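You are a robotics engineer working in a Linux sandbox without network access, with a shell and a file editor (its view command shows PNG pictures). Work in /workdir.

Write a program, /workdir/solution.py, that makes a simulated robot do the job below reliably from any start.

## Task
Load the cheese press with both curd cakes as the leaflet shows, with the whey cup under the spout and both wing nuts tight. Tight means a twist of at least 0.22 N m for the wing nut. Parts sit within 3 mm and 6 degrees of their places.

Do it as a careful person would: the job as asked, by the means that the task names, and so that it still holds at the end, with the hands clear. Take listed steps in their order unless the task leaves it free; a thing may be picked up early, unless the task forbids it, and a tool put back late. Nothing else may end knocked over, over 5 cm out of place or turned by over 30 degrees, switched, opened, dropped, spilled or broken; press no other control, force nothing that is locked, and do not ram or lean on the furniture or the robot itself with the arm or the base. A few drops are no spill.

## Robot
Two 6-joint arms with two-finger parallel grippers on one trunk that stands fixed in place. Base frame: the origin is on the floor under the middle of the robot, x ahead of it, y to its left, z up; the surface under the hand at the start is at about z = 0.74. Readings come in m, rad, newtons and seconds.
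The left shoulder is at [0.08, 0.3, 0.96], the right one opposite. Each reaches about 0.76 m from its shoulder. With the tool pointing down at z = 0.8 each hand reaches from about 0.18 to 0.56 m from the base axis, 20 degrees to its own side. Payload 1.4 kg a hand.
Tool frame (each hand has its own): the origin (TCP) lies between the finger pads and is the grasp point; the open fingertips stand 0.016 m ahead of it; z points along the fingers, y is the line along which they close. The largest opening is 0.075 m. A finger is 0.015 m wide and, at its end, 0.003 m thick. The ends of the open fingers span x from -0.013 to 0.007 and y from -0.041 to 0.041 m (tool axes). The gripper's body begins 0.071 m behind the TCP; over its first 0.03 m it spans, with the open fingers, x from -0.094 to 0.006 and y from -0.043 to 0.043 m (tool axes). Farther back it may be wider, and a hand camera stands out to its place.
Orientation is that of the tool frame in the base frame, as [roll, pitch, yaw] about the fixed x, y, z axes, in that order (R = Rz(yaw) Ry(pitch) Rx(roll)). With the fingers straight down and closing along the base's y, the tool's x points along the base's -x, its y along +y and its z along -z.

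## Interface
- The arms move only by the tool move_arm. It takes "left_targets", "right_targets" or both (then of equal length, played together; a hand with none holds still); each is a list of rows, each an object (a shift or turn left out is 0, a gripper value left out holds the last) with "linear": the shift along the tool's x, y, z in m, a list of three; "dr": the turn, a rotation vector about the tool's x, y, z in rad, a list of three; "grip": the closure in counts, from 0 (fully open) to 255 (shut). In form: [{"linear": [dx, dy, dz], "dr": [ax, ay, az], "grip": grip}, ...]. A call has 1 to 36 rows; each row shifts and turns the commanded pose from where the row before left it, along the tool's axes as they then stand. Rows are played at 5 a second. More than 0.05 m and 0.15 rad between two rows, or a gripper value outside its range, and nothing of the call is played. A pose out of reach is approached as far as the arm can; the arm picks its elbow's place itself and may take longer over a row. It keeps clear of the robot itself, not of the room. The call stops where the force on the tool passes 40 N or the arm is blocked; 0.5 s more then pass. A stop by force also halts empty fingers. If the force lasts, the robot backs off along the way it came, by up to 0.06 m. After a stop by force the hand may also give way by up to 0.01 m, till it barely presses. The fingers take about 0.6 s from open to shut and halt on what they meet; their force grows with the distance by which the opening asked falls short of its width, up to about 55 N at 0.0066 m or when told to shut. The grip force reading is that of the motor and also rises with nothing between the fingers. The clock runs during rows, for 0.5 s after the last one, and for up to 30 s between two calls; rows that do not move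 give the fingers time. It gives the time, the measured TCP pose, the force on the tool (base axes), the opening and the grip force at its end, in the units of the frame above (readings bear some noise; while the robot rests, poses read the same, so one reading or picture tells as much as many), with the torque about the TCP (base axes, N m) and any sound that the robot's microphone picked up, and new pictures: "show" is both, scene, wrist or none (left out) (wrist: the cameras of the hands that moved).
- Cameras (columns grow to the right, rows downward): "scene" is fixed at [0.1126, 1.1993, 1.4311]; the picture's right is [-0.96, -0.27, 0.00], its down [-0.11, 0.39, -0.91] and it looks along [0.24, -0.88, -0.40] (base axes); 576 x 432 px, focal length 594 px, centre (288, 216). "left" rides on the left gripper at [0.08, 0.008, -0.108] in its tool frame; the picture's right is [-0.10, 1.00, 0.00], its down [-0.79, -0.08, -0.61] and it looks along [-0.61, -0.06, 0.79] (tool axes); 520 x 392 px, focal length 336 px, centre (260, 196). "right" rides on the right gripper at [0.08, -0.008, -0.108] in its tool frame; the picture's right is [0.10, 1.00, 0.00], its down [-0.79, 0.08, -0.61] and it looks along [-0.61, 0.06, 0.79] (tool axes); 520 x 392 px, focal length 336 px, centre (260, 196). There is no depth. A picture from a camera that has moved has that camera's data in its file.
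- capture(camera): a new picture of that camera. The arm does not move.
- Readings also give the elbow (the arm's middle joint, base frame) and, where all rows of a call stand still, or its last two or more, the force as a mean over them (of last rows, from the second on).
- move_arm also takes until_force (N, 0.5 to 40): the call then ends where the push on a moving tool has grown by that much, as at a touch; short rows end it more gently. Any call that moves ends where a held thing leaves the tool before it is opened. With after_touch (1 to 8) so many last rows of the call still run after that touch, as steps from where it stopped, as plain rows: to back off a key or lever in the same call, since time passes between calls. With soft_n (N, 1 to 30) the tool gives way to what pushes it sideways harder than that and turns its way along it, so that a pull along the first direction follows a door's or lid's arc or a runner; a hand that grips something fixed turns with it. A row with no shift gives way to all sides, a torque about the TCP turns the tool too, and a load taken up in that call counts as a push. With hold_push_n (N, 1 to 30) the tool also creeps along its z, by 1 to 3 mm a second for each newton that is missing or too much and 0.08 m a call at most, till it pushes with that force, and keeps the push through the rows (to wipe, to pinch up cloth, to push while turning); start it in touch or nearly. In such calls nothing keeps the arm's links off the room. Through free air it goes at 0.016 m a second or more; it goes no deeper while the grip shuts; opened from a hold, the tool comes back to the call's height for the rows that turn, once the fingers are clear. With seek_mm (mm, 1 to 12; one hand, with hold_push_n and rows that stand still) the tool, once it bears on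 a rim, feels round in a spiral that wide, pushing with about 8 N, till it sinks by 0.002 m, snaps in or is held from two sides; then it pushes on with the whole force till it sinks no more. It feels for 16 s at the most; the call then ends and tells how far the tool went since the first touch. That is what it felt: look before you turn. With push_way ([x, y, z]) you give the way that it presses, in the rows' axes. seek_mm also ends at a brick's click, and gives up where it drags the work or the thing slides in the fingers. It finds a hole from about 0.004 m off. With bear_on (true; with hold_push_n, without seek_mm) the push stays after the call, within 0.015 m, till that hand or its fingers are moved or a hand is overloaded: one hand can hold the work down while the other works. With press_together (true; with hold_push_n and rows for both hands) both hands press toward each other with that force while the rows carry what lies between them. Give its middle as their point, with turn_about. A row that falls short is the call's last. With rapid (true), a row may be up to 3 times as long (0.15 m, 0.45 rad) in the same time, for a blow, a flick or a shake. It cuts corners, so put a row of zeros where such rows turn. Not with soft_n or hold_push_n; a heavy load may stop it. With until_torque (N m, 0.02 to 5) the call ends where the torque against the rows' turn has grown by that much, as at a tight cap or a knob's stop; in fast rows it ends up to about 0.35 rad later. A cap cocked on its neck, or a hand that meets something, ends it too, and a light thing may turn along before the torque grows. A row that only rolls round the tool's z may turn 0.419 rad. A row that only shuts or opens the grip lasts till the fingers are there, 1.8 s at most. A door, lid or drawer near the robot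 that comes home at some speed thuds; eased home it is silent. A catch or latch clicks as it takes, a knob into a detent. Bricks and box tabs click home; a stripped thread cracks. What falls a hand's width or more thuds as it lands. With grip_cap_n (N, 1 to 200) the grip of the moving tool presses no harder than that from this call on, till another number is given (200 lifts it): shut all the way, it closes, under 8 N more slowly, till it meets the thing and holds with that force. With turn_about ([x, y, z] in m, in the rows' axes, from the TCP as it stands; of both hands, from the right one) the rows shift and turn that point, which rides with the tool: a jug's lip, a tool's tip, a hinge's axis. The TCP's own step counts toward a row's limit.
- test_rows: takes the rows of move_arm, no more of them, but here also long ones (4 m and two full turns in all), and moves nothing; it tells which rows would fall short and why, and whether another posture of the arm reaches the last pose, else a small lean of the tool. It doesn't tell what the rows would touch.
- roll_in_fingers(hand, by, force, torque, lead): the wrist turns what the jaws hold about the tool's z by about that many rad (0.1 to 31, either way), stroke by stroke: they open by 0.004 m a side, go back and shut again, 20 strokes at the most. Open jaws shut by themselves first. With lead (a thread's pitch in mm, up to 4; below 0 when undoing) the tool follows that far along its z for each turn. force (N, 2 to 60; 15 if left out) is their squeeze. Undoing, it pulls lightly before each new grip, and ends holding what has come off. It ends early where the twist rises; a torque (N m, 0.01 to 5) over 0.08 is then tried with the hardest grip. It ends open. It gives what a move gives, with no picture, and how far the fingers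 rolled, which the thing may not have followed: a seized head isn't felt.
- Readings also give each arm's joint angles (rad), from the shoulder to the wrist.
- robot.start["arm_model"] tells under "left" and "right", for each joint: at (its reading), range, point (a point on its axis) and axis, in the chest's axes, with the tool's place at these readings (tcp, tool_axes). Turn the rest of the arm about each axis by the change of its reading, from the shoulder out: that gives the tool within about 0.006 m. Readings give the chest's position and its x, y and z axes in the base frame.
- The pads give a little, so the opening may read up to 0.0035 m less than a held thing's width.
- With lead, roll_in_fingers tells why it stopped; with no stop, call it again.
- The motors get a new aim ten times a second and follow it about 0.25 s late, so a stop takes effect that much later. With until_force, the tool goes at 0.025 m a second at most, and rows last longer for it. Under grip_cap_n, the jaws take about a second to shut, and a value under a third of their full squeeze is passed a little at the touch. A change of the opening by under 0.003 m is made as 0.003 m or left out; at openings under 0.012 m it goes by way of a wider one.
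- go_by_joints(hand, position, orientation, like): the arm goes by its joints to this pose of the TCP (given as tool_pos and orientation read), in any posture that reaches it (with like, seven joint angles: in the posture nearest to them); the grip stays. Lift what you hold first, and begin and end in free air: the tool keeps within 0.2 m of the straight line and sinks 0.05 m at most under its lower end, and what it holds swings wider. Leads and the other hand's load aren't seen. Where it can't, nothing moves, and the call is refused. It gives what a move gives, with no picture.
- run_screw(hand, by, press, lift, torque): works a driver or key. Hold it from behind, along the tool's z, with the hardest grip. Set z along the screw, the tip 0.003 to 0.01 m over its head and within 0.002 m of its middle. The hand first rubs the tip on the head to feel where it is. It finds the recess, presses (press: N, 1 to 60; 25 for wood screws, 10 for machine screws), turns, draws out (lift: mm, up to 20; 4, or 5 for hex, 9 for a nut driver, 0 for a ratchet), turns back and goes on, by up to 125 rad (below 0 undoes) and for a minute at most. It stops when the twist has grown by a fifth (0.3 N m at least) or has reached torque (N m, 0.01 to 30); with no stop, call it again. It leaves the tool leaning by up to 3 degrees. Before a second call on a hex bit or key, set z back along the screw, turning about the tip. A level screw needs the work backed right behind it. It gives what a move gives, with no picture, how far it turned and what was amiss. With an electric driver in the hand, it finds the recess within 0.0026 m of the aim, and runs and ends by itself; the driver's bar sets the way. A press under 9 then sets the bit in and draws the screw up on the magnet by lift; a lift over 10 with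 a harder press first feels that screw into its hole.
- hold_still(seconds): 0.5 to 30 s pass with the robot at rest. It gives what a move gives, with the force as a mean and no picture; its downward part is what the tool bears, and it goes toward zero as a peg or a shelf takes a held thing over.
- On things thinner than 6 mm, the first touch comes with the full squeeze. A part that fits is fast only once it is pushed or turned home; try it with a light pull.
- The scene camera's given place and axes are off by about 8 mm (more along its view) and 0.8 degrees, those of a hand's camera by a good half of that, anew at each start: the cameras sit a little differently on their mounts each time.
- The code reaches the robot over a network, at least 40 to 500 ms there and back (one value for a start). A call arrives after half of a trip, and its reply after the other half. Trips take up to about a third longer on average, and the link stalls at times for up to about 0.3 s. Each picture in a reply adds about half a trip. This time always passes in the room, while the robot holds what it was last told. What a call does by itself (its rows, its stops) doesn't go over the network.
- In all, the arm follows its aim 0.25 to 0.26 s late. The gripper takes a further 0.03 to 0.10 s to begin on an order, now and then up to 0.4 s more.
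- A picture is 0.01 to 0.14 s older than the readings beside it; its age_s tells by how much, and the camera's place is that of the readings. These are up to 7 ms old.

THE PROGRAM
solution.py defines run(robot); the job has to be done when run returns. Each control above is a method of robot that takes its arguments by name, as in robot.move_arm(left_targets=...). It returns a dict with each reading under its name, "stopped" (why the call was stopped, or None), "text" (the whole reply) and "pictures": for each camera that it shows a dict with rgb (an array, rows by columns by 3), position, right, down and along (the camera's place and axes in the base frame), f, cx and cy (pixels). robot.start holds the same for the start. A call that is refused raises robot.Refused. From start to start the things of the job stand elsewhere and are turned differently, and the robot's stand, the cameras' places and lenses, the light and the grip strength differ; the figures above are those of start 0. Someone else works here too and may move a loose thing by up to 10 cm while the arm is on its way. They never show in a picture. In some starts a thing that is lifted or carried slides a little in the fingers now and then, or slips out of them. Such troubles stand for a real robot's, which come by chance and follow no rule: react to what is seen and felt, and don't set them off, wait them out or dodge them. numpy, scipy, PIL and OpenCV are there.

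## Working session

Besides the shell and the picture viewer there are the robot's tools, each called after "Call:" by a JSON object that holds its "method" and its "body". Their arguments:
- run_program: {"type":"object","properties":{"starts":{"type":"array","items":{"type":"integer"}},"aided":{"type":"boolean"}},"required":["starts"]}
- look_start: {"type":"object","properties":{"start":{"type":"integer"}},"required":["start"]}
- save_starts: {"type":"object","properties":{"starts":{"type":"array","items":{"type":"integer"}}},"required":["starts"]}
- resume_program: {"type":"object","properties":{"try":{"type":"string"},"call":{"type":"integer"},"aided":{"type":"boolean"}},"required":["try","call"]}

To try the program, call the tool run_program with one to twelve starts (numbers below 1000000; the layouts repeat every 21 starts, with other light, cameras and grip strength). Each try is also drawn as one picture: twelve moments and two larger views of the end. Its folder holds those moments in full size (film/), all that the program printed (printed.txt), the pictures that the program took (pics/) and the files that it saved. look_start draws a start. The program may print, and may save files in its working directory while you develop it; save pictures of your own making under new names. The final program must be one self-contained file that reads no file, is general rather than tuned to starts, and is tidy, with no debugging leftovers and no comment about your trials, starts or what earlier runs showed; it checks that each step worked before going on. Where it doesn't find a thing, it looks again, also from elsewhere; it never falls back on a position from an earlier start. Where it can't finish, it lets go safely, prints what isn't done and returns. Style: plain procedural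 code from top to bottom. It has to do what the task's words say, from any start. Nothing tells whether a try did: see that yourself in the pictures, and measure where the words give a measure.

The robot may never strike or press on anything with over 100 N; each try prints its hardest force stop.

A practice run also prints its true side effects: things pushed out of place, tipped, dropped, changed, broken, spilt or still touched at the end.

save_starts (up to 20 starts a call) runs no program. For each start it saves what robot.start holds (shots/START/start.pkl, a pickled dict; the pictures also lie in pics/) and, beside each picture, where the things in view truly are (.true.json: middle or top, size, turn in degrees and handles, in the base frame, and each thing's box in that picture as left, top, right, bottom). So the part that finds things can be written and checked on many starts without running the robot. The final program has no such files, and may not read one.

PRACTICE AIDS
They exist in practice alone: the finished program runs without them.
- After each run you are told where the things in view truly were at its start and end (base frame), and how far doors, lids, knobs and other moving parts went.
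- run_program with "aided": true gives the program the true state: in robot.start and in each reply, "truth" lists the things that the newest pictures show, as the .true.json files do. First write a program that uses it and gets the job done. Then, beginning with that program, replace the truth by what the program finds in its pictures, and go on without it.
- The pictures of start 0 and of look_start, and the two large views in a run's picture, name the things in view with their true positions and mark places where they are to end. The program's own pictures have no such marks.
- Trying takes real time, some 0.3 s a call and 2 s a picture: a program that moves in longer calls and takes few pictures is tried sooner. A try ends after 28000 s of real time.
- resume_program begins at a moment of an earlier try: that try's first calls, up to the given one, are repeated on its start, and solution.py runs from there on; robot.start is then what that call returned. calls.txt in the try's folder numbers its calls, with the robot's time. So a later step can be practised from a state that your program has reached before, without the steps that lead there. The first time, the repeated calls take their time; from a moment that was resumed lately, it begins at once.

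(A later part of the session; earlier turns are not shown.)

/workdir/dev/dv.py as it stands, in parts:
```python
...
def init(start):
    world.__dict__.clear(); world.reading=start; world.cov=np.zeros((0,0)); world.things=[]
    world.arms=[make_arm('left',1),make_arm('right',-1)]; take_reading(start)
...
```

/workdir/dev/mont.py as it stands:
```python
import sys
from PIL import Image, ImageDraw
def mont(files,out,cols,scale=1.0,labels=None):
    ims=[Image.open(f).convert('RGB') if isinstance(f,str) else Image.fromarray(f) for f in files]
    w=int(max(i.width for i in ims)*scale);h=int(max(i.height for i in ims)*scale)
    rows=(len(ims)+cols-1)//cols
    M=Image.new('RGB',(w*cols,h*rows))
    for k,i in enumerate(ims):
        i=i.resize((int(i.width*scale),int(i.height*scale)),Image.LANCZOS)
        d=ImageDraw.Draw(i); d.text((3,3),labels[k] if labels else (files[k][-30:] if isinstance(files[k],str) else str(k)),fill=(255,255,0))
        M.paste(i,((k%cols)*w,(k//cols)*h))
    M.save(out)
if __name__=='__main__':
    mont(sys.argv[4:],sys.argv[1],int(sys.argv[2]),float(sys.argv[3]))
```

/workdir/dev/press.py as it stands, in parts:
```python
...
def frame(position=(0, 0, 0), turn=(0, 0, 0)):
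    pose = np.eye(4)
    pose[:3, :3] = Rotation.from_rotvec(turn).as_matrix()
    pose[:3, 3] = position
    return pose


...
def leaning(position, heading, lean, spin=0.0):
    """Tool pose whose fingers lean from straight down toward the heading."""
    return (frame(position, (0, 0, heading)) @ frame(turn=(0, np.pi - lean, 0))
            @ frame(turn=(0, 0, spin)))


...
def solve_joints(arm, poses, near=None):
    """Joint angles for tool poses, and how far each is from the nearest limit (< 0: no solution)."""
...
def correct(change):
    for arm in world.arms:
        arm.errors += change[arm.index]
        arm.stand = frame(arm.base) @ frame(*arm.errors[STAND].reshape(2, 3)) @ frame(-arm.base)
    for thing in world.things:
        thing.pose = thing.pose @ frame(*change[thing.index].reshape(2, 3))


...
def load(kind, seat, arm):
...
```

```bash
cd /workdir/dev/src; cat 50_motion.py 60_look.py
```

```text
# ---------------------------------------------------------------- moving

def play(arm, aims, grip=None, **options):
    """Send joint aims as rows, in as many calls as it takes."""
    rows = []
    for aim in aims:
        ends = chain(arm, np.array([arm.aim, aim]))[0]
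        whole = inv(ends[0]) @ ends[1]
        parts = int(max(norm(whole[:3, 3]) / 0.047, norm(turn_of(whole)) / 0.14)) + 1
        poses = chain(arm, np.linspace(arm.aim, aim, parts + 1))[0]
        rows += [dict(linear=step[:3, 3].tolist(), dr=turn_of(step).tolist()) for step in inv(poses[:-1]) @ poses[1:]]
        arm.aim = aim
    if grip is not None:
        rows[0]['grip'] = grip
    for part in np.array_split(rows, (len(rows) + 35) // 36):
        take_reading(world.robot.move_arm(**{arm.name + '_targets': list(part)}, **options))
        if world.reading['stopped']:
            arm.aim = arm.q
        if world.reading['stopped'] and grip is None:
            raise Trouble(f"the {arm.name} arm was stopped: {world.reading['stopped']}")


def drive_terms(arm, q, way):
    lever, one = gravity_levers(arm, q), np.ones_like(q)
    load = -WEIGHTS[arm.held.kind] * gravity_levers(arm, q, arm.held.pose[:3, 3]) if arm.held else 0 * q
    return np.stack([one, lever, q - (0, 0.4, 1.5, 0.6, 1.57, 0), load, way * one, way * np.abs(lever), one, way * one], -1)


def led(arm, q, way):
    """The aim that brings the joints to q, where each moves the given way."""
    return q + (drive_terms(arm, q, way) * arm.drive).sum(-1)


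def refresh_drive(arm, terms, kept):
    """Forget some terms of the lead, in part."""
    scale = np.ones((6, 8))
    scale[:, terms] = np.reshape(kept, (-1, 1))
    arm.drive = DRIVE_USUAL + (arm.drive - DRIVE_USUAL) * scale
    arm.drive_cov = (arm.drive_cov * scale[:, None] * scale[..., None]
                     + np.eye(8) * ((1 - scale ** 2) * DRIVE_SPREAD ** 2)[:, None])


def learn_drive(arm, aim, way, stuck):
    terms = drive_terms(arm, arm.q, way) * np.abs(way)[:, None]
    spread = np.einsum('jab,jb->ja', arm.drive_cov, terms)
    gain = spread / ((spread * terms).sum(1) + 0.0012 ** 2)[:, None]
    arm.drive += gain * (aim + 0.002 * way * stuck - led(arm, arm.q, way))[:, None]
    arm.drive_cov -= gain[..., None] * spread[:, None]


def follow(arm, path, step=0.025, free=True, **options):
    """Go through true joint angles.  Each aim leads by the friction of the joints that move,
    and the last one lets them rest; what is missed in free air improves that lead."""
    goals = [arm.q] + [q - joint_errors(arm, q) for q in path]
    change = np.abs(goals[-1] - goals[0])
    refresh_drive(arm, slice(6, 8), 0.96 * np.exp(-change / 0.2 - norm(change) / 0.8))
    aims, way = [], np.zeros(6)
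    for start, end in zip(goals, goals[1:]):
        before, way = way, np.where(np.abs(end - start) > 0.0008, np.sign(end - start), 0)
        if (way != before).any():
            aims.append(led(arm, start, 0.75 * way))
        ends = chain(arm, np.array([start, end]))[0]
        whole = inv(ends[0]) @ ends[1]
        count = int(max(norm(whole[:3, 3]), 0.25 * norm(turn_of(whole))) / step) + 1
        aims += list(led(arm, np.linspace(start, end, count + 1)[1:], way))
    play(arm, aims + aims[-1:] * 2 + [led(arm, goals[-1], 0)], **options)
    if free:
        if np.abs(goals[-1] - arm.q).max() > 0.08:
            raise Trouble(f'the {arm.name} arm did not get to where it was sent')
        learn_drive(arm, aims[-1], way, arm.q == goals[0])


def through(arm, poses, near=None):
    """Joint angles for a row of tool poses."""
    path, room = solve_joints(arm, poses, joints_of(arm) if near is None else near)
    if room.min() < -0.5:
        raise Trouble(f'the {arm.name} arm cannot reach that far')
    return path


def straight(arm, pose):
    """Joint angles along the straight way of the tool to a pose."""
    now = tool_of(arm)
    shift, turn = pose[:3, 3] - now[:3, 3], turn_of(pose @ inv(now))
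    count = int(max(norm(shift), 0.2 * norm(turn)) / 0.02) + 1
    return through(arm, [frame(now[:3, 3] + part * shift, part * turn) @ shifted(now, -now[:3, 3])
                         for part in np.arange(1, count + 1) / count])


def slide(arm, shift, step=0.012, **options):
    follow(arm, straight(arm, shifted(tool_of(arm), shift)), step, **options)


def settle(arm, goal, point, within, weights, tries, free=True):
    """Bring a frame that rides on the tool to its goal, with few joints and those that slip least."""
    for attempt in range(tries + 1):
        pose, rates = chain(arm, joints_of(arm))
        now = pose @ point
        miss = np.r_[goal[:3, 3] - now[:3, 3], turn_of(goal @ inv(now))] * weights
        if norm(miss) < within or attempt == tries:
            return norm(miss) < 2 * within
        rates[:3] += np.cross(rates[3:].T, now[:3, 3] - pose[:3, 3]).T
        rates *= np.array(weights)[:, None]
        choices = []
        for used in (np.arange(1, 64)[:, None] >> np.arange(6)) & 1:
            part = rates * used
            change = np.linalg.solve(part.T @ part + 1e-5 * np.eye(6), part.T @ miss)
            choices.append((norm(part @ change - miss) ** 2 + (0.0013 * norm(part)) ** 2, change))
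        cost, change = min(choices, key=lambda choice: choice[0])
        if cost > 1.5 * norm(miss) ** 2 or np.abs(change).max() < 0.0008:
            return norm(miss) < 2 * within
        follow(arm, [joints_of(arm) + change], 0.012, free)


def set_grip(arm, opening, force=200):
    count = int(np.clip(round(255 * (1 - opening / OPEN)), 0, 255))
    play(arm, [arm.aim] * 3, count, grip_cap_n=force)


# ---------------------------------------------------------------- keeping clear

SHELF = model(box(-0.15, 0.19, -0.42, 0.42, TABLE, 0.88, ''), step=0.1)
ROOM = 0.03


def hand_skin(opening):
    return np.vstack([carry(at, shape.skin) for shape, at in hand_parts(opening)])


def moving_skin(arm):
    load = [carry(arm.held.pose, arm.held.shape.skin)] if arm.held else []
    return np.vstack([hand_skin(arm.opening)] + load)


def obstacles(arm, *apart_from):
    """What an arm may run into, as shapes with their poses."""
    found = [(t.shape, place_of(t)) for t in world.things if t is not arm.held and all(t is not a for a in apart_from)]
    for other in world.arms:
        if other is not arm:
            found += [(shape, tool_of(other) @ at) for shape, at in hand_parts(other.opening)]
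    return found + [(SHELF, np.eye(4))]


def clearance(poses, skin, around):
    """For each tool pose, the gap between the skin and the table or the obstacles, up to ROOM."""
    points = carry(poses, skin)
    gap = np.minimum(points[..., 2].min(1) - TABLE, ROOM)
    for shape, at in around:
        corners = carry(at, np.stack(np.meshgrid(*zip(shape.low, shape.high)), -1).reshape(-1, 3))
        which, point = np.nonzero(((points > corners.min(0) - ROOM) & (points < corners.max(0) + ROOM)).all(2))
        np.minimum.at(gap, which, distance(shape, carry(inv(at), points[which, point])))
    return gap


def plan_route(arm, goal, margin):
    """Shortest clear way to joint angles, through places above and short of both ends."""
    ends = np.array([joints_of(arm), goal])
    anchors = chain(arm, np.linspace(*ends, 3))[0]
    places = []
    for anchor in anchors:
        inward, backward = unit(np.array([arm.base - anchor[:3, 3], -anchor[:3, 2] - anchor[:3, 0]]) * (1, 1, 0))
        places += [shifted(anchor, up * UP + back) for up in (0, 0.04, 0.09, 0.15, 0.22)
                   for back in (0 * UP, 0.05 * inward, 0.11 * inward, 0.18 * inward, 0.09 * backward) if up or back.any()]
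    nodes, room = solve_joints(arm, places)
    nodes = np.vstack([ends, nodes[room > 0]])
    skin, around = moving_skin(arm), obstacles(arm)
    marks = carry(chain(arm, nodes)[0], np.array([(0, 0, 0), (0.1, 0, -0.1), (-0.05, 0.1, -0.1)]))
    lengths = norm(marks[:, None] - marks, axis=3).max(2)
    at_ends = clearance(anchors[::2], skin, around)

    def clear(a, b):
        poses = chain(arm, np.linspace(nodes[a], nodes[b], int(lengths[a, b] / 0.012) + 2))[0]
        away = norm(poses[:, None, :3, 3] - anchors[::2, :3, 3], axis=2)
        wanted = np.minimum((at_ends - 0.002 + 0.1 * away).min(1), margin)
        return all((clearance(poses[k::3], skin, around) > wanted[k::3]).all() for k in (2, 1, 0) if k < len(poses))

    queue, reached = [(0.0, 0.0, [0])], set()
    while queue:
        _, cost, route = heapq.heappop(queue)
        node = route[-1]
        if node in reached or (node and not clear(*route[-2:])):
            continue
        if node == 1:
            return nodes[route[1:]]
        reached.add(node)
        for onward in set(range(len(nodes))) - reached:
            total = cost + lengths[node, onward] + 0.04
            heapq.heappush(queue, (total + 1.3 * lengths[onward, 1], total, route + [onward]))
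    return None


def travel(arm, pose):
    goal, room = solve_joints(arm, pose)
    if room[0] < -0.5:
        raise Trouble(f'the {arm.name} arm cannot reach that far')
    for margin in (0.022, 0.012):
        route = plan_route(arm, goal[0], margin)
        if route is not None:
            return follow(arm, route)
    raise Trouble(f'the {arm.name} arm finds no clear way')


# ---------------------------------------------------------------- looking

def take_view(arm):
    return make_view(arm, world.robot.capture(camera=arm.name)['pictures'][arm.name])


def look(arm, *heeded):
    """Measure all that the hand's camera shows, and note how clearly each thing is seen."""
    view = take_view(arm)
    first = [thing for thing in world.things if thing.kind == 'press' or thing.holder or thing in heeded]
    for thing in first:
        thing.share = measure(view, thing, 0.5, True)
    for thing in world.things:
        if thing not in first:
            thing.share = measure(view, thing)
    return view


def around_shoulder(arm, bearing, reach, height, turn, lean, spin=0.0):
    """A tool pose by its place from the shoulder; angles count toward the robot's middle."""
    heading = -arm.side * bearing
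    position = (arm.base[0] + reach * np.cos(heading), arm.base[1] + reach * np.sin(heading), height)
    return leaning(position, heading - arm.side * turn, lean, arm.side * spin)


PRESS_VIEWS = ((0.72, 0.40, 1.00, -0.45, 0.25), (0.62, 0.36, 0.98, 0.0, 0.15), (0.25, 0.40, 0.99, 0.75, 0.35),
               (0.75, 0.42, 0.96, -0.55, 0.7), (0.45, 0.37, 0.95, 0.1, 0.65, 0.3))
TABLE_VIEWS = ((0.30, 0.24, 0.99, 0.0, 0.0), (0.15, 0.44, 0.97, -0.1, 0.2), (-0.25, 0.44, 0.97, 0.0, 0.2),
               (-0.45, 0.27, 0.98, 0.0, 0.0), (-0.05, 0.33, 0.98, 0.0, 0.05))
REST = (-0.05, 0.30, 0.98, 0.0, 0.3)


def survey():
    """Calibrate each arm on the press, and take pictures of the table."""
    views = []
    for arm in world.arms:
        measure_fingers(take_view(arm))
        slide(arm, 0.1 * UP, 0.025)
        for spot in PRESS_VIEWS + TABLE_VIEWS:
            follow(arm, solve_joints(arm, around_shoulder(arm, *spot))[0])
            views.append(take_view(arm))
            measure_fingers(views[-1])
            if not world.things:
                for place in sorted(search(views[-1:], 'press', slack=4), key=lambda place: -place.share)[:1]:
                    if place.share > 0.65:
                        world.press = add_thing('press', place.pose, STANDING * (6, 6, 1, 1, 1, 1))
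            if world.things:
                measure(views[-1], world.things[0], 0.65)
        follow(arm, solve_joints(arm, around_shoulder(arm, *REST))[0])
    return views


PARTS = dict(board=1, cake=2, mould=2, follower=2, bar=1, pan=1, cup=1, nut=2)


def all_of(kind):
    return [thing for thing in world.things if thing.kind == kind]


def find_parts(views):
    for kind, count in PARTS.items():
        for place in search(views, kind, TABLE + 0.012 * (kind == 'cake')):
            if len(all_of(kind)) < count and place.pose[0, 3] < 0.72 and all(
                    norm(t.pose[:2, 3] - place.pose[:2, 3]) > 0.03 for t in all_of(kind)):
                add_thing(kind, place.pose, STANDING)


def reachable(arm, poses):
    """The first of some poses that the arm reaches with room to spare."""
    poses = np.array(poses)
    fine = (solve_joints(arm, poses)[1] > 0) & (clearance(poses, moving_skin(arm), obstacles(arm)) > 0.015)
    return poses[fine.argmax()] if fine.any() else poses[-1]


def overlook(arm, point, aside):
    """A tool pose from which the camera shows the table around a point."""
    heading = np.arctan2(*(point - arm.base)[1::-1]) + aside
    return reachable(arm, [leaning((0, 0, 0), heading, lean) + shifted(np.zeros((4, 4)), (
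        point[0] - short * np.cos(heading), point[1] - short * np.sin(heading), height))
        for height in (0.92, 0.96, 1.0) for short, lean in ((0.07, 0.05), (0.13, 0.25), (0.2, 0.45), (0.28, 0.6))])


def spot(thing, views, within, least):
    """Search views for a thing that is not where it was."""
    floors = (TABLE, TABLE + 0.012) if thing.kind == 'cake' else (TABLE,)
    places = [place for floor in floors for place in search(views, thing.kind, floor, within, apart_from=thing)]
    best = max([place for place in places if place.share > least], key=lambda place: place.score, default=None)
    if best:
        reset_thing(thing, best.pose, STANDING)
    return best is not None


def find_again(arm, thing):
    """Look for a thing from above its last place, then from the sides of that."""
    point, views = place_of(thing)[:3, 3], []
    for aside, step in ((0, (0, 0, 0)), (0.5, (0.08, 0, 0)), (-0.5, (-0.08, 0, 0)), (0, (0, 0.1, 0)), (0, (0, -0.1, 0))):
        try:
            travel(arm, overlook(arm, point + step, aside))
        except Trouble:
            continue
        views.append(look(arm))
        if spot(thing, views, 0.12 + 0.04 * len(views), 0.64):
            return
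    raise Trouble(f'the {thing.kind} cannot be found')


def begin(robot):
    world.robot, world.reading, world.cov, world.things = robot, robot.start, np.zeros((0, 0)), []
    world.arms = [make_arm('left', 1), make_arm('right', -1)]
    correct(np.zeros(len(world.cov)))
    take_reading(robot.start)
```

```bash
cd /workdir/dev/src; cat 70_plan.py 80_handle.py 84_bar.py 86_nuts.py 90_job.py
```

```text
# ---------------------------------------------------------------- choosing grips

PAD = np.array([0.003, 0, 0.014])
ANY = np.radians(np.arange(-180, 180, 10))
LEANS = np.radians(np.arange(10, 66, 5))
BACK = 0.045


def hold(point, width, force, headings=ANY, spare=0.020, squeeze=0.0):
    """A way to hold a part: where the pads go, and from which sides of it the fingers may come."""
    return Record(point=np.array(point, float), width=width, force=force, headings=np.array(headings),
                  opening=min(width + spare, OPEN), squeeze=squeeze)


HOLDS = dict(
    cup=[hold((0, 0, 0.024), 0.0488, 12)],
    pan=[hold((-0.056, 0, 0.0058), 0.0238, 200, [0])],
    mould=[hold((0, 0, 0.048), 0.0592, 10)],
    cake=[hold((0, 0, 0.035), 0.051, 3, squeeze=0.005)],
    follower=[hold((0, 0, 0.034), 0.022, 25)],
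    bar=[hold((s * -0.055, 0, 0.0058), 0.032, 200, [np.pi * (s < 0)]) for s in SIDES],
    nut=[hold((0, 0, 0.0052), 0.018, 30, np.radians([-10, 0, 10, 170, 180, 190]), 0.024),
         hold((0, 0, 0.009), 0.044, 20, np.radians([-90, 90]))])


def grip_pose(way, heading, lean):
    """The tool in the frame of the part that it holds."""
    return leaning(way.point, heading, lean) @ frame(-PAD)


def backed(pose, by):
    return pose @ frame((0, 0, -by))


def grip_costs(arm, thing, place, way, grips, rise, opening):
    """How awkward each grip is where the thing stands at a place, comes from above or goes up."""
    poses = place @ grips
    stops = np.stack([poses, backed(poses, BACK / 2), backed(poses, BACK), shifted(poses, rise * UP)], 1)
    room = np.full(len(poses), -1.0)
    ahead = np.einsum('ni,ni->n', poses[:, :2, 2], unit(poses[:, :2, 3] - arm.base[:2])) > -0.15
    if ahead.any():
        room[ahead] = solve_joints(arm, stops[ahead])[1].reshape(-1, 4).min(1)
    costs = np.full(len(poses), np.inf)
    fit = room > 0
    if fit.any():
        skin, around = hand_skin(opening), obstacles(arm, thing)
        tips = skin[:, 2] > -0.012
        stops = stops[fit].reshape(-1, 4, 4)
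        body = clearance(stops, skin[~tips], around).reshape(-1, 4).min(1)
        body = np.minimum(body, 0.005 + clearance(poses[fit], skin[skin[:, 2] < -0.06], [(thing.shape, place)]))
        ends = clearance(stops, skin[tips], around).reshape(-1, 4).min(1)
        cost = 0.15 / (room[fit] + 0.1) + (0.007 / np.maximum(body, 1e-4)) ** 2 + 0.003 / np.maximum(ends, 1e-4)
        costs[fit] = np.where((body > 0.003) & (ends > 0.001), cost, np.inf)
    return costs


def plan_move(arm, thing, start, goal, rise, ways=None, turns=None):
    """The best grip to carry a thing from one place to another, and how it is turned there."""
    plans = []
    for way in ways or HOLDS[thing.kind]:
        grips = np.array([grip_pose(way, heading, lean) for lean in LEANS for heading in way.headings])
        taking = grip_costs(arm, thing, start, way, grips, 0.025, way.opening).reshape(len(LEANS), -1)
        taking += 0.4 * (LEANS[:, None] - 0.55) ** 2
        if turns is None and len(way.headings) == len(ANY):
            putting = grip_costs(arm, thing, goal, way, grips, rise, way.width + 0.010).reshape(taking.shape)
            options = [(k, taking[k].argmin(), putting[k].min(), ANY[putting[k].argmin()] - ANY[taking[k].argmin()])
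                       for k in range(len(LEANS))]
        else:
            options = []
            for turn in (0,) if turns is None else turns:
                putting = grip_costs(arm, thing, goal @ upright(0, 0, 0, turn), way, grips, rise, way.width + 0.010)
                k, side = np.unravel_index((taking + putting.reshape(taking.shape)).argmin(), taking.shape)
                options.append((k, side, putting.reshape(taking.shape)[k, side], turn))
        plans += [Record(arm=arm, way=way, grip=grip_pose(way, way.headings[side], LEANS[k]), turn=turn,
                         cost=taking[k, side] + cost) for k, side, cost, turn in options]
    return min(plans, key=lambda plan: plan.cost)


# ---------------------------------------------------------------- taking and putting

LEVEL = (1, 1, 0.5, 0.025, 0.025, 0.002)
SQUARE = (1, 1, 0.5, 0.04, 0.04, 0.06)
GRIPPED = np.array([0.0004, 0.001, 0.0004, 0.008, 0.02, 0.008])
RELEASED = np.array([0.0008, 0.0008, 0.0015, 0.02, 0.02, 0.01])


def sight(arm, thing, *heeded):
    look(arm, thing, *heeded)
    if not thing.share:
        raise Trouble(f'the {thing.kind} is not where it was')


def shut_on(arm, thing, way):
    if way.squeeze:
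        set_grip(arm, way.width - 0.001, way.force)
    set_grip(arm, 0, way.force)
    if abs(arm.opening - way.width + max(way.squeeze, 0.001)) > 0.004:
        raise Trouble(f'the fingers missed the {thing.kind}')
    hand_over(thing, arm)
    refresh_drive(arm, slice(3, 4), 0)
    thing.pose = shifted(thing.pose, (0, -carry(thing.pose, way.point[None])[0, 1], 0))
    loosen(thing, GRIPPED, inv(thing.pose))
    if way.squeeze:
        thing.shape = squeezed(thing.shape, thing.pose[1, :3], arm.opening / way.width)


def rise(arm, by):
    """Lift straight up, also under a load that is heavier than thought."""
    goal = shifted(tool_of(arm), by * UP)
    for _ in range(4):
        follow(arm, straight(arm, goal), 0.012)
        if (goal - tool_of(arm))[2, 3] < 0.005:
            return
    raise Trouble(f'the {arm.name} arm does not come up')


def take(thing, plan):
    arm, way = plan.arm, plan.way
    set_grip(arm, way.opening)
    grip = thing.pose @ plan.grip
    travel(arm, reachable(arm, [shifted(backed(grip, back), up * UP) for back in (0.10, 0.07, BACK) for up in (0.04, 0.02, 0)]))
    sight(arm, thing)
    travel(arm, backed(thing.pose @ plan.grip, BACK))
    sight(arm, thing)
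    follow(arm, straight(arm, shifted(thing.pose @ plan.grip, 0.004 * UP)), 0.012)
    sight(arm, thing)
    settle(arm, thing.pose @ plan.grip @ frame(PAD), frame(PAD), 0.001, (1, 1, 1, 0.04, 0.04, 0.04), 5)
    shut_on(arm, thing, way)
    rise(arm, 0.025)
    sight(arm, thing)


def sinking(arm, thing):
    """How the thing moves for each metre that it sinks when the shoulder alone lowers the arm."""
    pose, rates = chain(arm, joints_of(arm))
    rate = rates[:3, 1] + np.cross(rates[3:, 1], place_of(thing)[:3, 3] - pose[:3, 3])
    return rate / -rate[2], np.eye(6)[1] / -rate[2]


def line_up(arm, thing, base, mouth, gap, within, weights):
    """Hold a thing just over the mouth of its seat."""
    for _ in range(5):
        sight(arm, thing, base)
        goal = shifted(mouth(), -gap * sinking(arm, thing)[0])
        if settle(arm, goal, thing.pose, within, weights, 0) and norm((place_of(thing) - goal)[:2, 3]) < 1.3 * within:
            return
        settle(arm, goal, thing.pose, 0.8 * within, weights, 4)


def let_go(arm, thing, way):
    set_grip(arm, way.width + 0.010)
    hand_over(thing, None)
    loosen(thing, RELEASED)


def put(thing, plan, seat):
    """Lower a held thing into its seat, let go and draw back."""
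    arm = plan.arm

    def at(height):
        base = seat.base.pose if seat.base else np.eye(4)
        point = carry(base @ seat.pose, height * UP[None])[0]
        return upright(*point, yaw_of(base @ seat.pose) + plan.turn)

    travel(arm, at(seat.mouth + 0.015) @ frame((-seat.front, 0, 0)) @ inv(thing.pose))
    if seat.front:
        sight(arm, thing, seat.base)
        settle(arm, at(seat.mouth + 0.015) @ frame((-seat.front, 0, 0)), thing.pose, 0.002, SQUARE, 3)
        follow(arm, straight(arm, at(seat.mouth + 0.012) @ inv(thing.pose)), 0.012)
    for attempt in range(4):
        line_up(arm, thing, seat.base, lambda: at(seat.mouth), 0.0025, seat.within, SQUARE if thing.kind == 'pan' else LEVEL)
        entered = joints_of(arm) + sinking(arm, thing)[1] * ((place_of(thing) - at(seat.mouth))[2, 3] + 0.002)
        depths = np.linspace(seat.mouth - 0.002, seat.until, int((seat.mouth - seat.until) / 0.012) + 2)[1:]
        path = through(arm, [at(depth) @ inv(thing.pose) for depth in depths], entered)
        follow(arm, [entered, *path], 0.004, free=False)
        look(arm)
        if (place_of(thing) - at(max(seat.until, 0)))[2, 3] < min(0.5 * (seat.mouth - max(seat.until, 0)), 0.006):
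            break
        rise(arm, max((at(seat.mouth + 0.006) - place_of(thing))[2, 3], 0.008))
    else:
        raise Trouble(f'the {thing.kind} does not go into its seat')
    let_go(arm, thing, plan.way)
    thing.pose = shifted(thing.pose, (at(0) - thing.pose)[2, 3] * UP)
    follow(arm, straight(arm, backed(tool_of(arm), BACK)), 0.012)
    look(arm, thing, seat.base)


# ---------------------------------------------------------------- the bar

FLAT = hold((0.080, 0, 0.008), 0.016, 200, spare=0.026)
BAR_REST = 0.169
HANDED = np.array([0.001, 0.001, 0.001, 0.03, 0.03, 0.03])


def other_than(arm):
    return world.arms[arm is world.arms[0]]


def rod_frame(side, height, yaw=0.0):
    return world.press.pose @ upright(0, side * ROD_Y, height, yaw)


def plan_bar(bar, giver):
    """One hand lifts the bar by its sides.  No arm reaches over the rods with that grip,
    so the other hand takes it over in the air, by its top and bottom."""
    taker = other_than(giver)
    side = taker.side
    grips = np.array([leaning(FLAT.point + (0.02 * skew, -0.003 * side, 0), side * (skew - np.pi / 2), np.pi / 2,
                              side * np.pi / 2) @ frame(-PAD) for skew in np.radians([-5, 5, 12])])
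    seat = world.press.pose @ upright(0, 0, BAR_REST, side * np.pi / 2)
    seated = grip_costs(taker, bar, seat, FLAT, grips, 0.05, FLAT.width + 0.010)
    meetings = [upright(x, side * y, 1.0, side * yaw) for x in (0.36, 0.41) for y in (-0.13, -0.08) for yaw in (0.9, 1.2)]
    costs = np.array([seated + grip_costs(taker, bar, meeting, FLAT, grips, 0, FLAT.opening) for meeting in meetings])
    meeting, grip = np.unravel_index(costs.argmin(), costs.shape)
    plan = plan_move(giver, bar, bar.pose, meetings[meeting], 0, turns=(0, np.pi))
    plan.cost += costs.min()
    plan.flip = upright(0, 0, 0, plan.turn)
    plan.meeting, plan.second = meetings[meeting] @ plan.flip, plan.flip @ grips[grip]
    return plan


def pass_bar(bar, plan):
    giver, taker = plan.arm, other_than(plan.arm)
    travel(giver, plan.meeting @ inv(bar.pose))
    sight(giver, bar)
    set_grip(taker, FLAT.opening)
    travel(taker, backed(place_of(bar) @ plan.second, 0.06))
    sight(taker, bar)
    settle(taker, backed(place_of(bar) @ plan.second, 0.04), np.eye(4), 0.002, SQUARE, 3)
    follow(taker, straight(taker, place_of(bar) @ plan.second), 0.012)
    sight(giver, bar)
    sight(taker, bar)
    settle(taker, place_of(bar) @ plan.second @ frame(PAD), frame(PAD), 0.0012, (1, 1, 1, 0.06, 0.06, 0.04), 5)
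    shut_on(taker, bar, hold(carry(plan.flip, FLAT.point[None])[0], FLAT.width, FLAT.force))
    loosen(bar, HANDED, inv(bar.pose))
    set_grip(giver, OPEN)
    follow(giver, straight(giver, backed(tool_of(giver), BACK)), 0.012)
    sight(giver, bar)
    sight(taker, bar)


def watch_rod(arm, side):
    """Hold the camera near the top of a rod."""
    top = rod_frame(side, ROD_TOP)[:3, 3]
    travel(arm, reachable(arm, [leaning(top + (-away * np.cos(heading), -away * np.sin(heading), 0.05), heading, lean)
                                for heading in -arm.side * np.radians([70, 60, 50, 40]) for lean in (0.6, 0.75)
                                for away in (0.06, 0.09)]))


def thread_bar(bar, flip):
    """Slip the near hole over its rod with the far end a little raised, then the far one."""
    arm, press = bar.holder, world.press
    watcher, side = other_than(arm), arm.side
    near, far = flip @ frame((ROD_Y, 0, 0)), flip @ frame((-ROD_Y, 0, 0))

    def over(rod, height, slope):
        return rod_frame(rod, ROD_TOP + height, side * np.pi / 2) @ frame(turn=(0, slope, 0))

    def height_of(hole):
        return (inv(press.pose) @ place_of(bar) @ hole)[2, 3] - ROD_TOP

    def see():
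        look(watcher, bar)
        look(arm, bar)

    travel(watcher, around_shoulder(watcher, *REST))
    travel(arm, over(side, 0.018, 0.035) @ inv(bar.pose @ near))
    watch_rod(watcher, -side)
    for attempt in range(5):
        for _ in range(5):
            see()
            goal = shifted(over(side, 0, 0.035), -0.0025 * sinking(arm, bar)[0])
            if settle(arm, goal, bar.pose @ near, 0.0004, (1, 1, 0.4, 0.06, 0.015, 0.05), 0):
                break
            settle(arm, goal, bar.pose @ near, 0.0005, (1, 1, 0.4, 0.06, 0.015, 0.05), 4)
        follow(arm, [joints_of(arm) + sinking(arm, bar)[1] * (height_of(near) + 0.005)], 0.004, free=False)
        see()
        say(' near', height_of(near), height_of(far))
        if height_of(near) < -0.0025:
            break
        rise(arm, 0.008)
    else:
        raise Trouble('the bar does not go over the first rod')
    for attempt in range(5):
        for _ in range(4):
            goal = over(-side, 0.002, 0.035)
            if settle(arm, goal, bar.pose @ far, 0.0005, (1, 0.3, 0.3, 0.05, 0.015, 0.15), 0):
                break
            settle(arm, goal, bar.pose @ far, 0.0005, (1, 0.3, 0.3, 0.05, 0.015, 0.15), 3, False)
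            see()
        follow(arm, straight(arm, over(side, -0.007, -0.005) @ inv(bar.pose @ near)), 0.002, free=False)
        see()
        say(' far', height_of(near), height_of(far))
        if height_of(far) < -0.003:
            break
        follow(arm, straight(arm, over(side, -0.005, 0.04) @ inv(bar.pose @ near)), 0.004, free=False)
        see()
    else:
        raise Trouble('the bar does not go over the second rod')
    follow(arm, straight(arm, over(side, BAR_REST - ROD_TOP - 0.001, 0) @ inv(bar.pose @ near)), 0.004, free=False)
    see()
    say(' down', height_of(near), height_of(far))
    let_go(arm, bar, FLAT)
    follow(arm, straight(arm, backed(tool_of(arm), BACK)), 0.012, free=False)
    see()


def load_bar():
    bar = all_of('bar')[0]
    plan = plan_bar(bar, world.arms[1])
    say('plan', plan.cost, plan.meeting[:3, 3], yaw_of(plan.meeting))
    take(bar, plan)
    pass_bar(bar, plan)
    checkpoint('passed')
    thread_bar(bar, plan.flip)
    return bar


# ---------------------------------------------------------------- the wing nuts

THREAD_START = 0.192
NUT_REST = BAR_REST + 0.016
TURNING = (hold((0, 0, 0.0075), 0.018, 30), hold((0.002, 0, 0.0075), 0.0435, 30))
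TURNING_LEAN = 0.84
ON_ROD = np.array([0.0003, 0.0003, 0.0005, 0.003, 0.003, 0.03])


def height_on_rod(nut):
    return (inv(world.press.pose) @ place_of(nut))[2, 3]


def back_on_rod(arm, nut, yaw, spread=ON_ROD):
    """The nut stands free on its rod, turned so far."""
    height = np.clip(height_on_rod(nut), NUT_REST - 0.003, THREAD_START)
    arm.held = None
    reset_thing(nut, rod_frame(arm.side, height, yaw - yaw_of(world.press.pose)), spread)


def swing(arm, nut, way, headings, sink=0.0):
    """Joint angles that carry the fingers round a nut through some headings."""
    headings = np.linspace(*headings, int(abs(headings[1] - headings[0]) / 0.2) + 2)[1:]
    centre = nut.pose[:3, 3] - sink * UP
    return through(arm, [upright(*centre, heading) @ grip_pose(way, 0, TURNING_LEAN) for heading in headings])


def heading_of(arm):
    return np.arctan2(*tool_of(arm)[1::-1, 2])


def twist_on(arm, nut):
    """The torque with which the nut resists being tightened, as the mean of some readings."""
    twists = []
    for _ in range(3):
        take_reading(world.robot.hold_still(seconds=0.5))
        lever = tool_of(arm)[:3, 3] - nut.pose[:3, 3]
        twists.append((world.reading[arm.name + '_wrist_torque'] + np.cross(lever, world.reading[arm.name + '_contact_force']))[2])
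    return np.mean(twists)


def stroke(arm, nut, limit, step):
    """Turn a nut by about a quarter, by its hub or by its wing tips, as they happen to stand."""
    middle = np.arctan2(*(nut.pose[:2, 3] - arm.base[:2])[::-1])
    start = middle + 0.1 + wrapped(yaw_of(nut.pose) - middle - 0.1, np.pi / 2) % (np.pi / 2)
    start -= np.pi / 2 * (start > middle + 0.9)
    way = TURNING[int(abs(wrapped(start - yaw_of(nut.pose), np.pi)) > np.pi / 4)]
    follow(arm, swing(arm, nut, way, (heading_of(arm), start)), 0.033)
    set_grip(arm, 0, way.force)
    say('stroke', np.degrees([start, middle]), arm.opening)
    if abs(arm.opening + 0.001 - way.width) > 0.003:
        raise Trouble('the fingers missed the nut')
    offset, end, twist = yaw_of(nut.pose) - heading_of(arm), middle - np.pi / 4, 0
    headings = np.linspace(start, end, int((start - end) / step) + 2)
    for ends in zip(headings, headings[1:]):
        follow(arm, swing(arm, nut, way, ends, 0.003), 0.025, free=False)
        twist = twist_on(arm, nut) if step < 1 else 0
        say('  ', round(np.degrees(ends[1])), round(np.degrees(heading_of(arm)), 1), round(twist, 3), world.reading[arm.name + '_contact_force'], tr())
        if twist > limit:
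            break
    back_on_rod(arm, nut, heading_of(arm) + offset)
    set_grip(arm, 0.06)
    look(arm, nut)
    say('free', tell(nut), height_on_rod(nut))
    return twist


# ---------------------------------------------------------------- the job

def seat_in(base, place, mouth, until, within, front=0.0):
    """A seat by its pose on a base, the height of its mouth, and how far down the hand goes."""
    return Record(base=base, pose=frame(place), mouth=mouth, until=until, within=within, front=front)


def load(kind, seat, arm):
    for attempt in range(4):
        goal = seat.base.pose @ seat.pose
        plans = [(plan_move(arm, thing, thing.pose, shifted(goal, max(seat.until, 0) * UP), seat.mouth - max(seat.until, 0) + 0.015), thing)
                 for thing in all_of(kind) if not thing.done]
        plan, thing = min(plans, key=lambda pair: pair[0].cost)
        if not np.isfinite(plan.cost):
            raise Trouble(f'no way to hold the {kind}')
        try:
            take(thing, plan)
            put(thing, plan, seat)
            thing.done = True
            return thing
        except Trouble as trouble:
            print(f'Trying again: {trouble}.')
            if arm.held and arm.opening > plan.way.width - 0.01:
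                raise
            if arm.held:
                hand_over(thing, None)
            set_grip(arm, OPEN)
            rise(arm, 0.04)
            find_again(arm, thing)
    raise Trouble(f'the {kind} could not be put in')
```

```bash
cd /workdir/dev; cat steps.py ex1.py dv.py build.sh; cat ../solution.py
```

```text
from dv import *
def steps():
    press=lambda:world.things[0];L=lambda:world.arms[0];R=lambda:world.arms[1]
    mould=lambda s:min(all_of('mould'),key=lambda t:-s*t.pose[1,3])
    rest=lambda a:travel(a,around_shoulder(a,*REST))
    S=[('found',lambda:find_parts(survey())),
       ('cup',lambda:load('cup',seat_in(press(),(CUP_X,0,PLATE),.0065,-.004,.0006),L())),
       ('pan',lambda:load('pan',seat_in(press(),(0,0,BED),.008,-.004,.0007,.065),L()))]
    S+=[(f'mould{s}',lambda s=s:load('mould',seat_in(all_of('pan')[0],(0,s*MOULD_Y,.004),.004,-.004,.0006),L())) for s in(-1,1)]
    S+=[('restl',lambda:rest(L()))]
    S+=[(f'cake{s}',lambda s=s:load('cake',seat_in(mould(s),(0,0,.0035),.0665,.0405,.001),R())) for s in(1,-1)]
    S+=[(f'follower{s}',lambda s=s:load('follower',seat_in(mould(s),(0,0,.049),.021,.001,.0008),R())) for s in(1,-1)]
    S+=[('stack',lambda:rest(R()))]
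    S+=[('bar',load_bar),('restb',lambda:(rest(R()),rest(L())))]
    return S
def go(robot,run=None,ck=None,more=(),until=None):
    try:
        if run: restore(robot,f'/workdir/runs/{run}/ck_{ck}.pkl')
        else: begin(Logged(robot))
        trace();S=steps()+list(more)
        if run: S=S[[n for n,f in S].index(ck)+1:]
        for n,f in S:
            t=f()
            if isinstance(t,Record): say('DONE',tell(t))
            checkpoint(n)
            if n==until: break
    except Exception as e:
        import traceback;tb=traceback.extract_tb(e.__traceback__);say('FAILED',repr(e),[f'{f.name}:{f.lineno}' for f in tb[1:]])
    finally:
        world.robot.save()
from steps import *
def F(arm):
    r=world.reading;return f"F {np.array(r.get(arm.name+'_mean force') or r[arm.name+'_contact_force'])} T {np.array(r[arm.name+'_wrist_torque'])}"
def kp():
    arm=world.arms[1];rng=np.random.default_rng(0);X=[];Y=[];a0=arm.aim
    for k in range(10):
        play(arm,[a0+rng.choice([-1,1],6)*np.array([6,20,14,20,18,13])/1e3]*8);r=world.reading
        Y.append(chain(arm,arm.q)[1].T@np.r_[r['right_mean force'],r['right_wrist_torque']]);X.append(arm.aim-arm.q)
    X,Y=np.array(X),np.array(Y);say('kp',[np.polyfit(X[:,j],Y[:,j],1).round(2) for j in range(6)]);play(arm,[a0]*3)
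def turn_nut():
    arm=world.arms[1];nut=min(all_of('nut'),key=lambda t:t.pose[0,3]);spot=upright(.48,-.33,TABLE,0)
    for k in range(3):
        plan=plan_move(arm,nut,nut.pose,spot,.03,turns=(0,np.pi));say('plan',plan.cost,plan.way.width)
        try: P.take(nut,plan);break
        except Trouble as e: say('again',e);set_grip(arm,OPEN);rise(arm,.04);find_again(arm,nut)
    P.put(nut,plan,Record(base=None,pose=spot,mouth=.004,until=-.002,within=.003,front=0));return nut
def hub():
    arm=world.arms[1];nut=min(all_of('nut'),key=lambda t:norm(t.pose[:2,3]-(.48,-.33)));way=HOLDS['nut'][0]
    h=0 if abs(yaw_of(nut.pose))<1 else np.pi
    P.take(nut,Record(arm=arm,way=way,grip=grip_pose(way,h,np.radians(42))));world.h=h;return nut
def align():
    arm=world.arms[1];nut=arm.held;at=lambda z,y=75:rod_frame(-1,ROD_TOP+z,np.radians(y)+world.h)
    travel(arm,at(.015)@inv(nut.pose))
    line_up(arm,nut,world.press,lambda:at(0),.0025,.0004,LEVEL);say(tell(nut),F(arm))
def screw():
    arm=world.arms[1];nut=arm.held;at=lambda z,y=75:rod_frame(-1,ROD_TOP+z,np.radians(y)+world.h)
    say('rod',rod_frame(-1,ROD_TOP)[:3,3]*1e3)
    for d in(.003,.003,.006):
        follow(arm,[joints_of(arm)+sinking(arm,nut)[1]*d],.004,free=False);P.look(arm,nut);say(tell(nut),F(arm))
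    for y in range(75,-40,-22):
        follow(arm,solve_joints(arm,[at(-.012,a)@inv(nut.pose) for a in(y-7,y-15,y-22)],joints_of(arm))[0],.012,free=False);P.look(arm,nut);say(tell(nut),F(arm))
    slide(arm,.015*UP,free=False);P.look(arm,nut);say(tell(nut),F(arm))
MORE=[('turned',turn_nut),('hub',hub),('align',align),('screw',screw)]

def tr():
    t=[t for t in world.truth if t['name']=='wing nut' and t['centre'][2]>.9];return (t[0]['centre'],t[0]['yaw'],t[0]['tilt']) if t else None
def snd(): return {k:v for k,v in world.reading.items() if 'sound' in k or 'heard' in k}
def down():
    arm=world.arms[1];nut=arm.held;at=lambda z,y=75:rod_frame(-1,ROD_TOP+z,np.radians(y)+world.h)
    follow(arm,[joints_of(arm)+sinking(arm,nut)[1]*.008],.004,free=False)
    follow(arm,through(arm,[at(-.012,70)@inv(nut.pose),at(-.024,70)@inv(nut.pose)]),.004,free=False);P.look(arm,nut);say(tell(nut),F(arm),snd())
    for y in range(70,-20,-30):
        follow(arm,through(arm,[at(-.024,a)@inv(nut.pose) for a in(y-10,y-20,y-30)]),.015,free=False);P.look(arm,nut);say(tell(nut),F(arm),snd())
    slide(arm,.012*UP,free=False);P.look(arm,nut);say('pull',tell(nut),F(arm))
    slide(arm,-.005*UP,free=False);set_grip(arm,.06);hand_over(nut,None);P.loosen(nut,RELEASED);P.look(arm,nut);say('free',tell(nut),F(arm));world.nut=nut
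def strokes(n=14,step=30):
    arm=world.arms[1];nut=world.nut;now=-20
    for k in range(n):
        z=(inv(world.press.pose)@nut.pose)[2,3];yaw=np.degrees(yaw_of(nut.pose)-yaw_of(world.press.pose))
        start=70+wrapped(yaw-70,90);start=min(start,78);tips=abs(wrapped(start-yaw,180))>45
        at=lambda y,dz=0:rod_frame(-1,z+dz,np.radians(y))@leaning((.002*tips,0,.0075),0,np.radians(45))@frame(-PAD)
        follow(arm,through(arm,[at(a) for a in np.linspace(now,start,8)[1:]]),.03)
        set_grip(arm,0,30);w=arm.opening;hand_over(nut,arm);P.loosen(nut,GRIPPED*3);say('stroke',k,'start',round(start),'tips',tips,w,F(arm));now=start
        while now>start-89:
            follow(arm,through(arm,[at(a,-.003) for a in np.linspace(now,now-step,4)[1:]]),.02,free=False);now-=step;T=world.reading['right_wrist_torque'][2];f=F(arm);s=snd()
            P.look(arm,nut);say(round(now),tr(),f,s,'z %.1f'%(place_of(nut)[2,3]*1e3))
            if T>.25: return
        set_grip(arm,.06);hand_over(nut,None);P.loosen(nut,RELEASED*(1,1,1,1,1,5));P.look(arm,nut);say('free',tell(nut));checkpoint(f'st{k}')
MORE=[('align',align),('down',down),('strokes',strokes)]
P.tr=tr
def more():
    arm=world.arms[1];nut=world.nut
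    for k in range(16):
        t=stroke(arm,nut,.4,.2 if height_on_rod(nut)<NUT_REST+.0015 else 2);checkpoint(f'u{k}')
        if t>.4: break
MORE=[('st11',None),('more',more)]
# development helpers
import sys,pickle,time; sys.path.insert(0,'/workdir/dev')
import press as P
from press import *
from mont import mont
np.set_printoptions(precision=2,suppress=True,linewidth=170)
def init(start):
    world.__dict__.clear(); world.reading=start; world.cov=np.zeros((0,0)); world.things=[]
    world.arms=[make_arm('left',1),make_arm('right',-1)]; take_reading(start)
def dots(rgb,sets,s=2,box=None):
    im=cv2.resize(np.ascontiguousarray(np.clip(rgb,0,255).astype(np.uint8)),None,fx=s,fy=s,interpolation=cv2.INTER_CUBIC)
    for uv,col in sets:
        for u,v in uv:
            if abs(u)<2000 and abs(v)<2000: cv2.circle(im,(int(((u+.5)*s-.5)*16),int(((v+.5)*s-.5)*16)),14,col,-1,cv2.LINE_AA,4)
    return im if box is None else im[box[1]*s:box[3]*s,box[0]*s:box[2]*s]
def overlay_sets(view):
    sets=[]
    for t in world.things:
        seen=inv(camera_of(view))@place_of(t);p,w=visible_edges(view,t.shape,seen,blockers(view,t))
        sets.append((project(view,carry(seen,p)),(0,255,0) if t.holder else (255,0,0)))
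    for sh,at in hand_parts(view.opening)[:2]:
        sets.append((project(view,carry(inv(mount_of(view.arm))@at,sh.points[::3])),(255,255,0)))
    return sets
def overlay(view,s=2): return dots(view.image,overlay_sets(view),s)

# ---- logging robot
import os,json
class Logged:
    def __init__(s,robot,calls=0):
        s._r=robot;s.start=robot.start;s.Refused=robot.Refused;s.n=calls;s.log=[('start',{},s._slim(robot.start))];s.t0=time.time()
    def _slim(s,d):
        d=dict(d)
        if d.get('pictures'): d['pictures']={k:{**v,'rgb':np.asarray(v['rgb'],np.uint8)} for k,v in d['pictures'].items()}
        return d
    def __getattr__(s,name):
        f=getattr(s._r,name)
        def call(**kw):
            d=f(**kw);s.n+=1;s.log.append((name,kw,s._slim(d)))
            if d.get('truth'): world.truth=d['truth']
            return d
        return call
    def save(s,f='log.pkl'): pickle.dump(s.log,open(f,'wb'))
class _L:
    def __init__(s,out): s.out=out
    def write(s,x):
        if s.out or 'runs/' not in os.getcwd(): sys.stdout.write(x)
        if 'runs/' in os.getcwd(): open('trace.txt','a').write(x)
    def flush(s): sys.stdout.flush()
LOG,BOTH=_L(0),_L(1)
def say(*a):
    r=getattr(world,'robot',None)
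    print(f"[{getattr(r,'n',0)} t={world.reading.get('time',0):.0f} w={time.time()-getattr(r,'t0',time.time()):.0f}]",*a,flush=True,file=LOG if a and str(a[0]).startswith(' ') or a[0]=='CHECKPOINT' else BOTH)
def checkpoint(name):
    pickle.dump(dict({k:v for k,v in world.__dict__.items() if k!='robot'},calls=world.robot.n),open(f'ck_{name}.pkl','wb'));say('CHECKPOINT',name)
def restore(robot,f):
    d=pickle.load(open(f,'rb'));world.__dict__.clear();world.__dict__.update(d);world.robot=Logged(robot,d['calls'])
    world.press=world.things[0]
    for t in world.things: t.shape=Record(**{**vars(SHAPES[t.kind]),'squeeze':getattr(t.shape,'squeeze',np.eye(3))})
def savepic(im,name):
    os.makedirs('ov',exist_ok=True);cv2.imwrite(f'ov/{world.robot.n:04d}_{name}.jpg',im[...,::-1],[1,90])

NAMES={'whey pan':'pan','cheese mould':'mould','curd cake':'cake','wooden follower':'follower','pressure bar':'bar','whey cup':'cup','wing nut':'nut','curd board':'board'}
def true_pose(t):
    k=NAMES[t['name']];yaw=np.radians(t['yaw']+90*(k=='pan'));p=upright(*t['centre'][:2],t['foot_top_z'][0],yaw)
    return k,(p@frame((0.0155,0,0)) if k=='pan' else p)
def nearest_truth(thing):
    c=[true_pose(t)+(t,) for t in getattr(world,'truth',[]) if NAMES.get(t['name'])==thing.kind]
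    return min(c,key=lambda x:norm(x[1][:3,3]-place_of(thing)[:3,3]))[2] if c else None
def tell(thing):
    t=nearest_truth(thing);p=place_of(thing);c=carry(p,((thing.shape.low+thing.shape.high)/2)[None])[0]
    return f"{thing.kind} est {(c*1e3).round(1)} yaw {np.degrees(yaw_of(p)):.1f} tilt {np.degrees(tilt_of(p)):.1f}"+(f" | true {np.array(t['centre'])*1e3} yaw {t['yaw']} tilt {t['tilt']}" if t else '')
def trace(pics=True):
    l0,s0,g0,lo0=P.look,P.settle,P.set_grip,P.loosen
    def look(arm,*h):
        v=l0(arm,*h);say(' look',arm.name[0],' '.join(f'{t.kind[:3]}{t.share:.2f}' for t in world.things if t.share is not None),*[tell(a.held) for a in world.arms if a.held])
        if pics: savepic(overlay(v),arm.name[0])
        return v
    def settle(arm,goal,point,*a,**k):
        n=world.robot.n;r=s0(arm,goal,point,*a,**k);now=tool_of(arm)@point
        say(' settle',r,world.robot.n-n,'calls',((now-goal)[:3,3]*1e3).round(1),(turn_of(now@inv(goal))*1e3).round());return r
    def set_grip(arm,*a,**k):
        g0(arm,*a,**k);say(' grip',a,'->',arm.opening,world.reading[arm.name+'_grasp_force'])
    def loosen(thing,spread,*a):
        if spread is P.SLIPPED or spread is P.NUDGED: say(' LOOSEN',thing.kind)
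        lo0(thing,spread,*a)
    se0=P.search
    def search(views,kind,*a,**k):
        r=se0(views,kind,*a,**k);say(' search',kind,[(round(float(p.share),2),round(float(p.score),2),(p.pose[:2,3]*1e3).round().astype(int).tolist()) for p in r[:4]]);return r
    P.search=search
    P.look,P.settle,P.set_grip,P.loosen=look,settle,set_grip,loosen
def aims_of(log,name):
    """commanded joints after each call, by integrating the rows from the start pose"""
    init(log[0][2]);arm=world.arms[name=='right'];arm.stand=np.eye(4);pose=chain(arm,arm.q)[0];q=arm.q;out=[q]
    for m,kw,r in log[1:]:
        for row in kw.get(name+'_targets',[]):
            pose=pose@frame(row.get('linear',(0,0,0)),row.get('dr',(0,0,0)));q=solve_joints(arm,pose,q)[0][0]
        if r.get('stopped'): q=np.array(r[name+'_joint angles'])[JOINTS];pose=chain(arm,q)[0]
        out.append(q)
    return arm,out

P.say,P.checkpoint,P.tell=say,checkpoint,tell
#!/bin/sh
cat /workdir/dev/src/*.py > /workdir/dev/press.py
import sys; sys.path.insert(0,'/workdir/dev')
from ex1 import *
def run(robot): go(robot,'021_start3','st11',MORE)
```

```bash
cd /workdir/dev; cat t_plan.py t_bar.py; cat > t_nut.py <<'EOF'
from t_plan import *
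import t_plan
s=pickle.load(open('/workdir/shots/0/start.pkl','rb'));init(s);correct(np.zeros(len(world.cov)))
R=world.arms[1]
for name,p in (('nom',(.537,.1)),('l2',(.545,.155)),('l14',(.595,.105)),('right nom',(.537,-.1))):
  for z in (.94,.975):
    out=[]
    for lean in (0,20,30,35,40,45,50,55,60,65):
        hs=np.arange(-60,121,5)
        q,room=solve_joints(R,[leaning((*p,z),np.radians(h),np.radians(lean))@frame(-PAD) for h in hs])
        ok=hs[room>0];out.append(f'{lean}:{ok.min()}..{ok.max()}({room.max():.2f})' if len(ok) else f'{lean}:-')
    print(name,z,*out)
EOF
python t_nut.py
```

```text
import sys,pickle,glob; sys.path.insert(0,'/workdir/dev')
from dv import *
def layout(n):
    st=pickle.load(open(f'/workdir/shots/{n}/start.pkl','rb'));init(st)
    for a in world.arms: a.errors[:]=0;a.q=solve_joints(a,around_shoulder(a,*REST))[0][0]
    tr={}
    for f in glob.glob(f'/workdir/shots/{n}/pics/*.true.json'):
        d=json.load(open(f))
        for t in (d if isinstance(d,list) else d.get('things',d)):
            if t['name'] in NAMES: tr[t['name'],tuple(t['centre'])]=t
    world.press=add_thing('press',upright(.59 if n==14 else .537,.05*(n in(2,4,10,18)),TABLE),STANDING)
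    for t in tr.values(): add_thing(*true_pose(t),STANDING)
def desc(p,start,goal):
    if not np.isfinite(p.cost): return 'NONE'
    a=start@p.grip;b=goal@upright(0,0,0,p.turn)@p.grip
    return '%s%.1f l%d h%d>%d'%(p.arm.name[0],p.cost,round(np.degrees(np.arccos(-a[2,2]))),*[round(np.degrees(np.arctan2(x[1,2],x[0,2]))) for x in(a,b)])
if __name__=='__main__':
  for n in map(int,sys.argv[1:]):
    layout(n);pr=world.things[0].pose;out=[];t0=time.time()
    of=lambda k:[t for t in world.things if t.kind==k]
    for kind,places,rise,arm in (('cup',[(CUP_X,0,.0085)],.02,0),('pan',[(0,0,.06)],.02,0),('mould',[(0,-.04,.064),(0,.04,.064)],.03,0),('cake',[(0,.04,.108),(0,-.04,.108)],.04,1),('follower',[(0,.04,.111),(0,-.04,.111)],.035,1)):
        left=of(kind)
        for pl in places:
            goal=pr@frame(pl)
            if not left: out.append(kind+'?');continue
            ps=[(plan_move(world.arms[arm],t,t.pose,goal,rise),t) for t in left];p,t=min(ps,key=lambda x:x[0].cost)
            out.append(kind[:3]+' '+desc(p,t.pose,goal));left=[x for x in left if x is not t];t.pose=shifted(goal,(0,0,-.042*(kind=='cake')))
    print(n,' | '.join(out),round(time.time()-t0),flush=True)
from t_plan import *
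def stacked(n):
    layout(n);pr=world.press.pose
    for k,ps in dict(cup=[(CUP_X,0,.01)],pan=[(0,0,.062)],mould=[(0,s*.04,.066) for s in SIDES],cake=[(0,s*.04,.0695) for s in SIDES],follower=[(0,s*.04,.115) for s in SIDES]).items():
        for t,p in zip(all_of(k),ps): t.pose=pr@frame(p)
if __name__=='__main__':
  for n in range(21):
    stacked(n);t0=time.time();bar=all_of('bar')[0];p=plan_bar(bar,world.arms[1]);print(n,desc(p,bar.pose,p.meeting@inv(p.flip)),p.meeting[:2,3],round(yaw_of(p.meeting),2),np.degrees(np.arctan2(p.second[1,2],p.second[0,2])).round(),round(time.time()-t0,1))
nom 0.94 0:- 20:- 30:- 35:- 40:- 45:15..65(0.35) 50:5..75(0.60) 55:-5..85(0.79) 60:-10..90(0.94) 65:-15..95(1.07)
nom 0.975 0:- 20:- 30:- 35:- 40:- 45:30..50(0.09) 50:10..70(0.45) 55:0..80(0.67) 60:-5..85(0.84) 65:-10..90(0.99)
l2 0.94 0:- 20:- 30:- 35:- 40:- 45:- 50:- 55:20..70(0.39) 60:10..80(0.61) 65:0..85(0.78)
l2 0.975 0:- 20:- 30:- 35:- 40:- 45:- 50:- 55:30..60(0.20) 60:15..70(0.49) 65:5..80(0.68)
l14 0.94 0:- 20:- 30:- 35:- 40:- 45:- 50:- 55:15..60(0.31) 60:5..70(0.56) 65:0..75(0.73)
l14 0.975 0:- 20:- 30:- 35:- 40:- 45:- 50:- 55:30..45(0.07) 60:10..65(0.42) 65:5..70(0.63)
right nom 0.94 0:- 20:10..35(0.04) 30:-35..80(0.62) 35:-40..85(0.79) 40:-45..90(0.96) 45:-45..90(1.13) 50:-45..95(1.27) 55:-50..95(1.16) 60:-50..95(1.08) 65:-50..95(1.00)
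right nom 0.975 0:- 20:- 30:-20..65(0.46) 35:-30..75(0.65) 40:-35..80(0.83) 45:-40..85(1.00) 50:-45..90(1.16) 55:-45..90(1.25) 60:-45..90(1.14) 65:-45..90(1.06)
```

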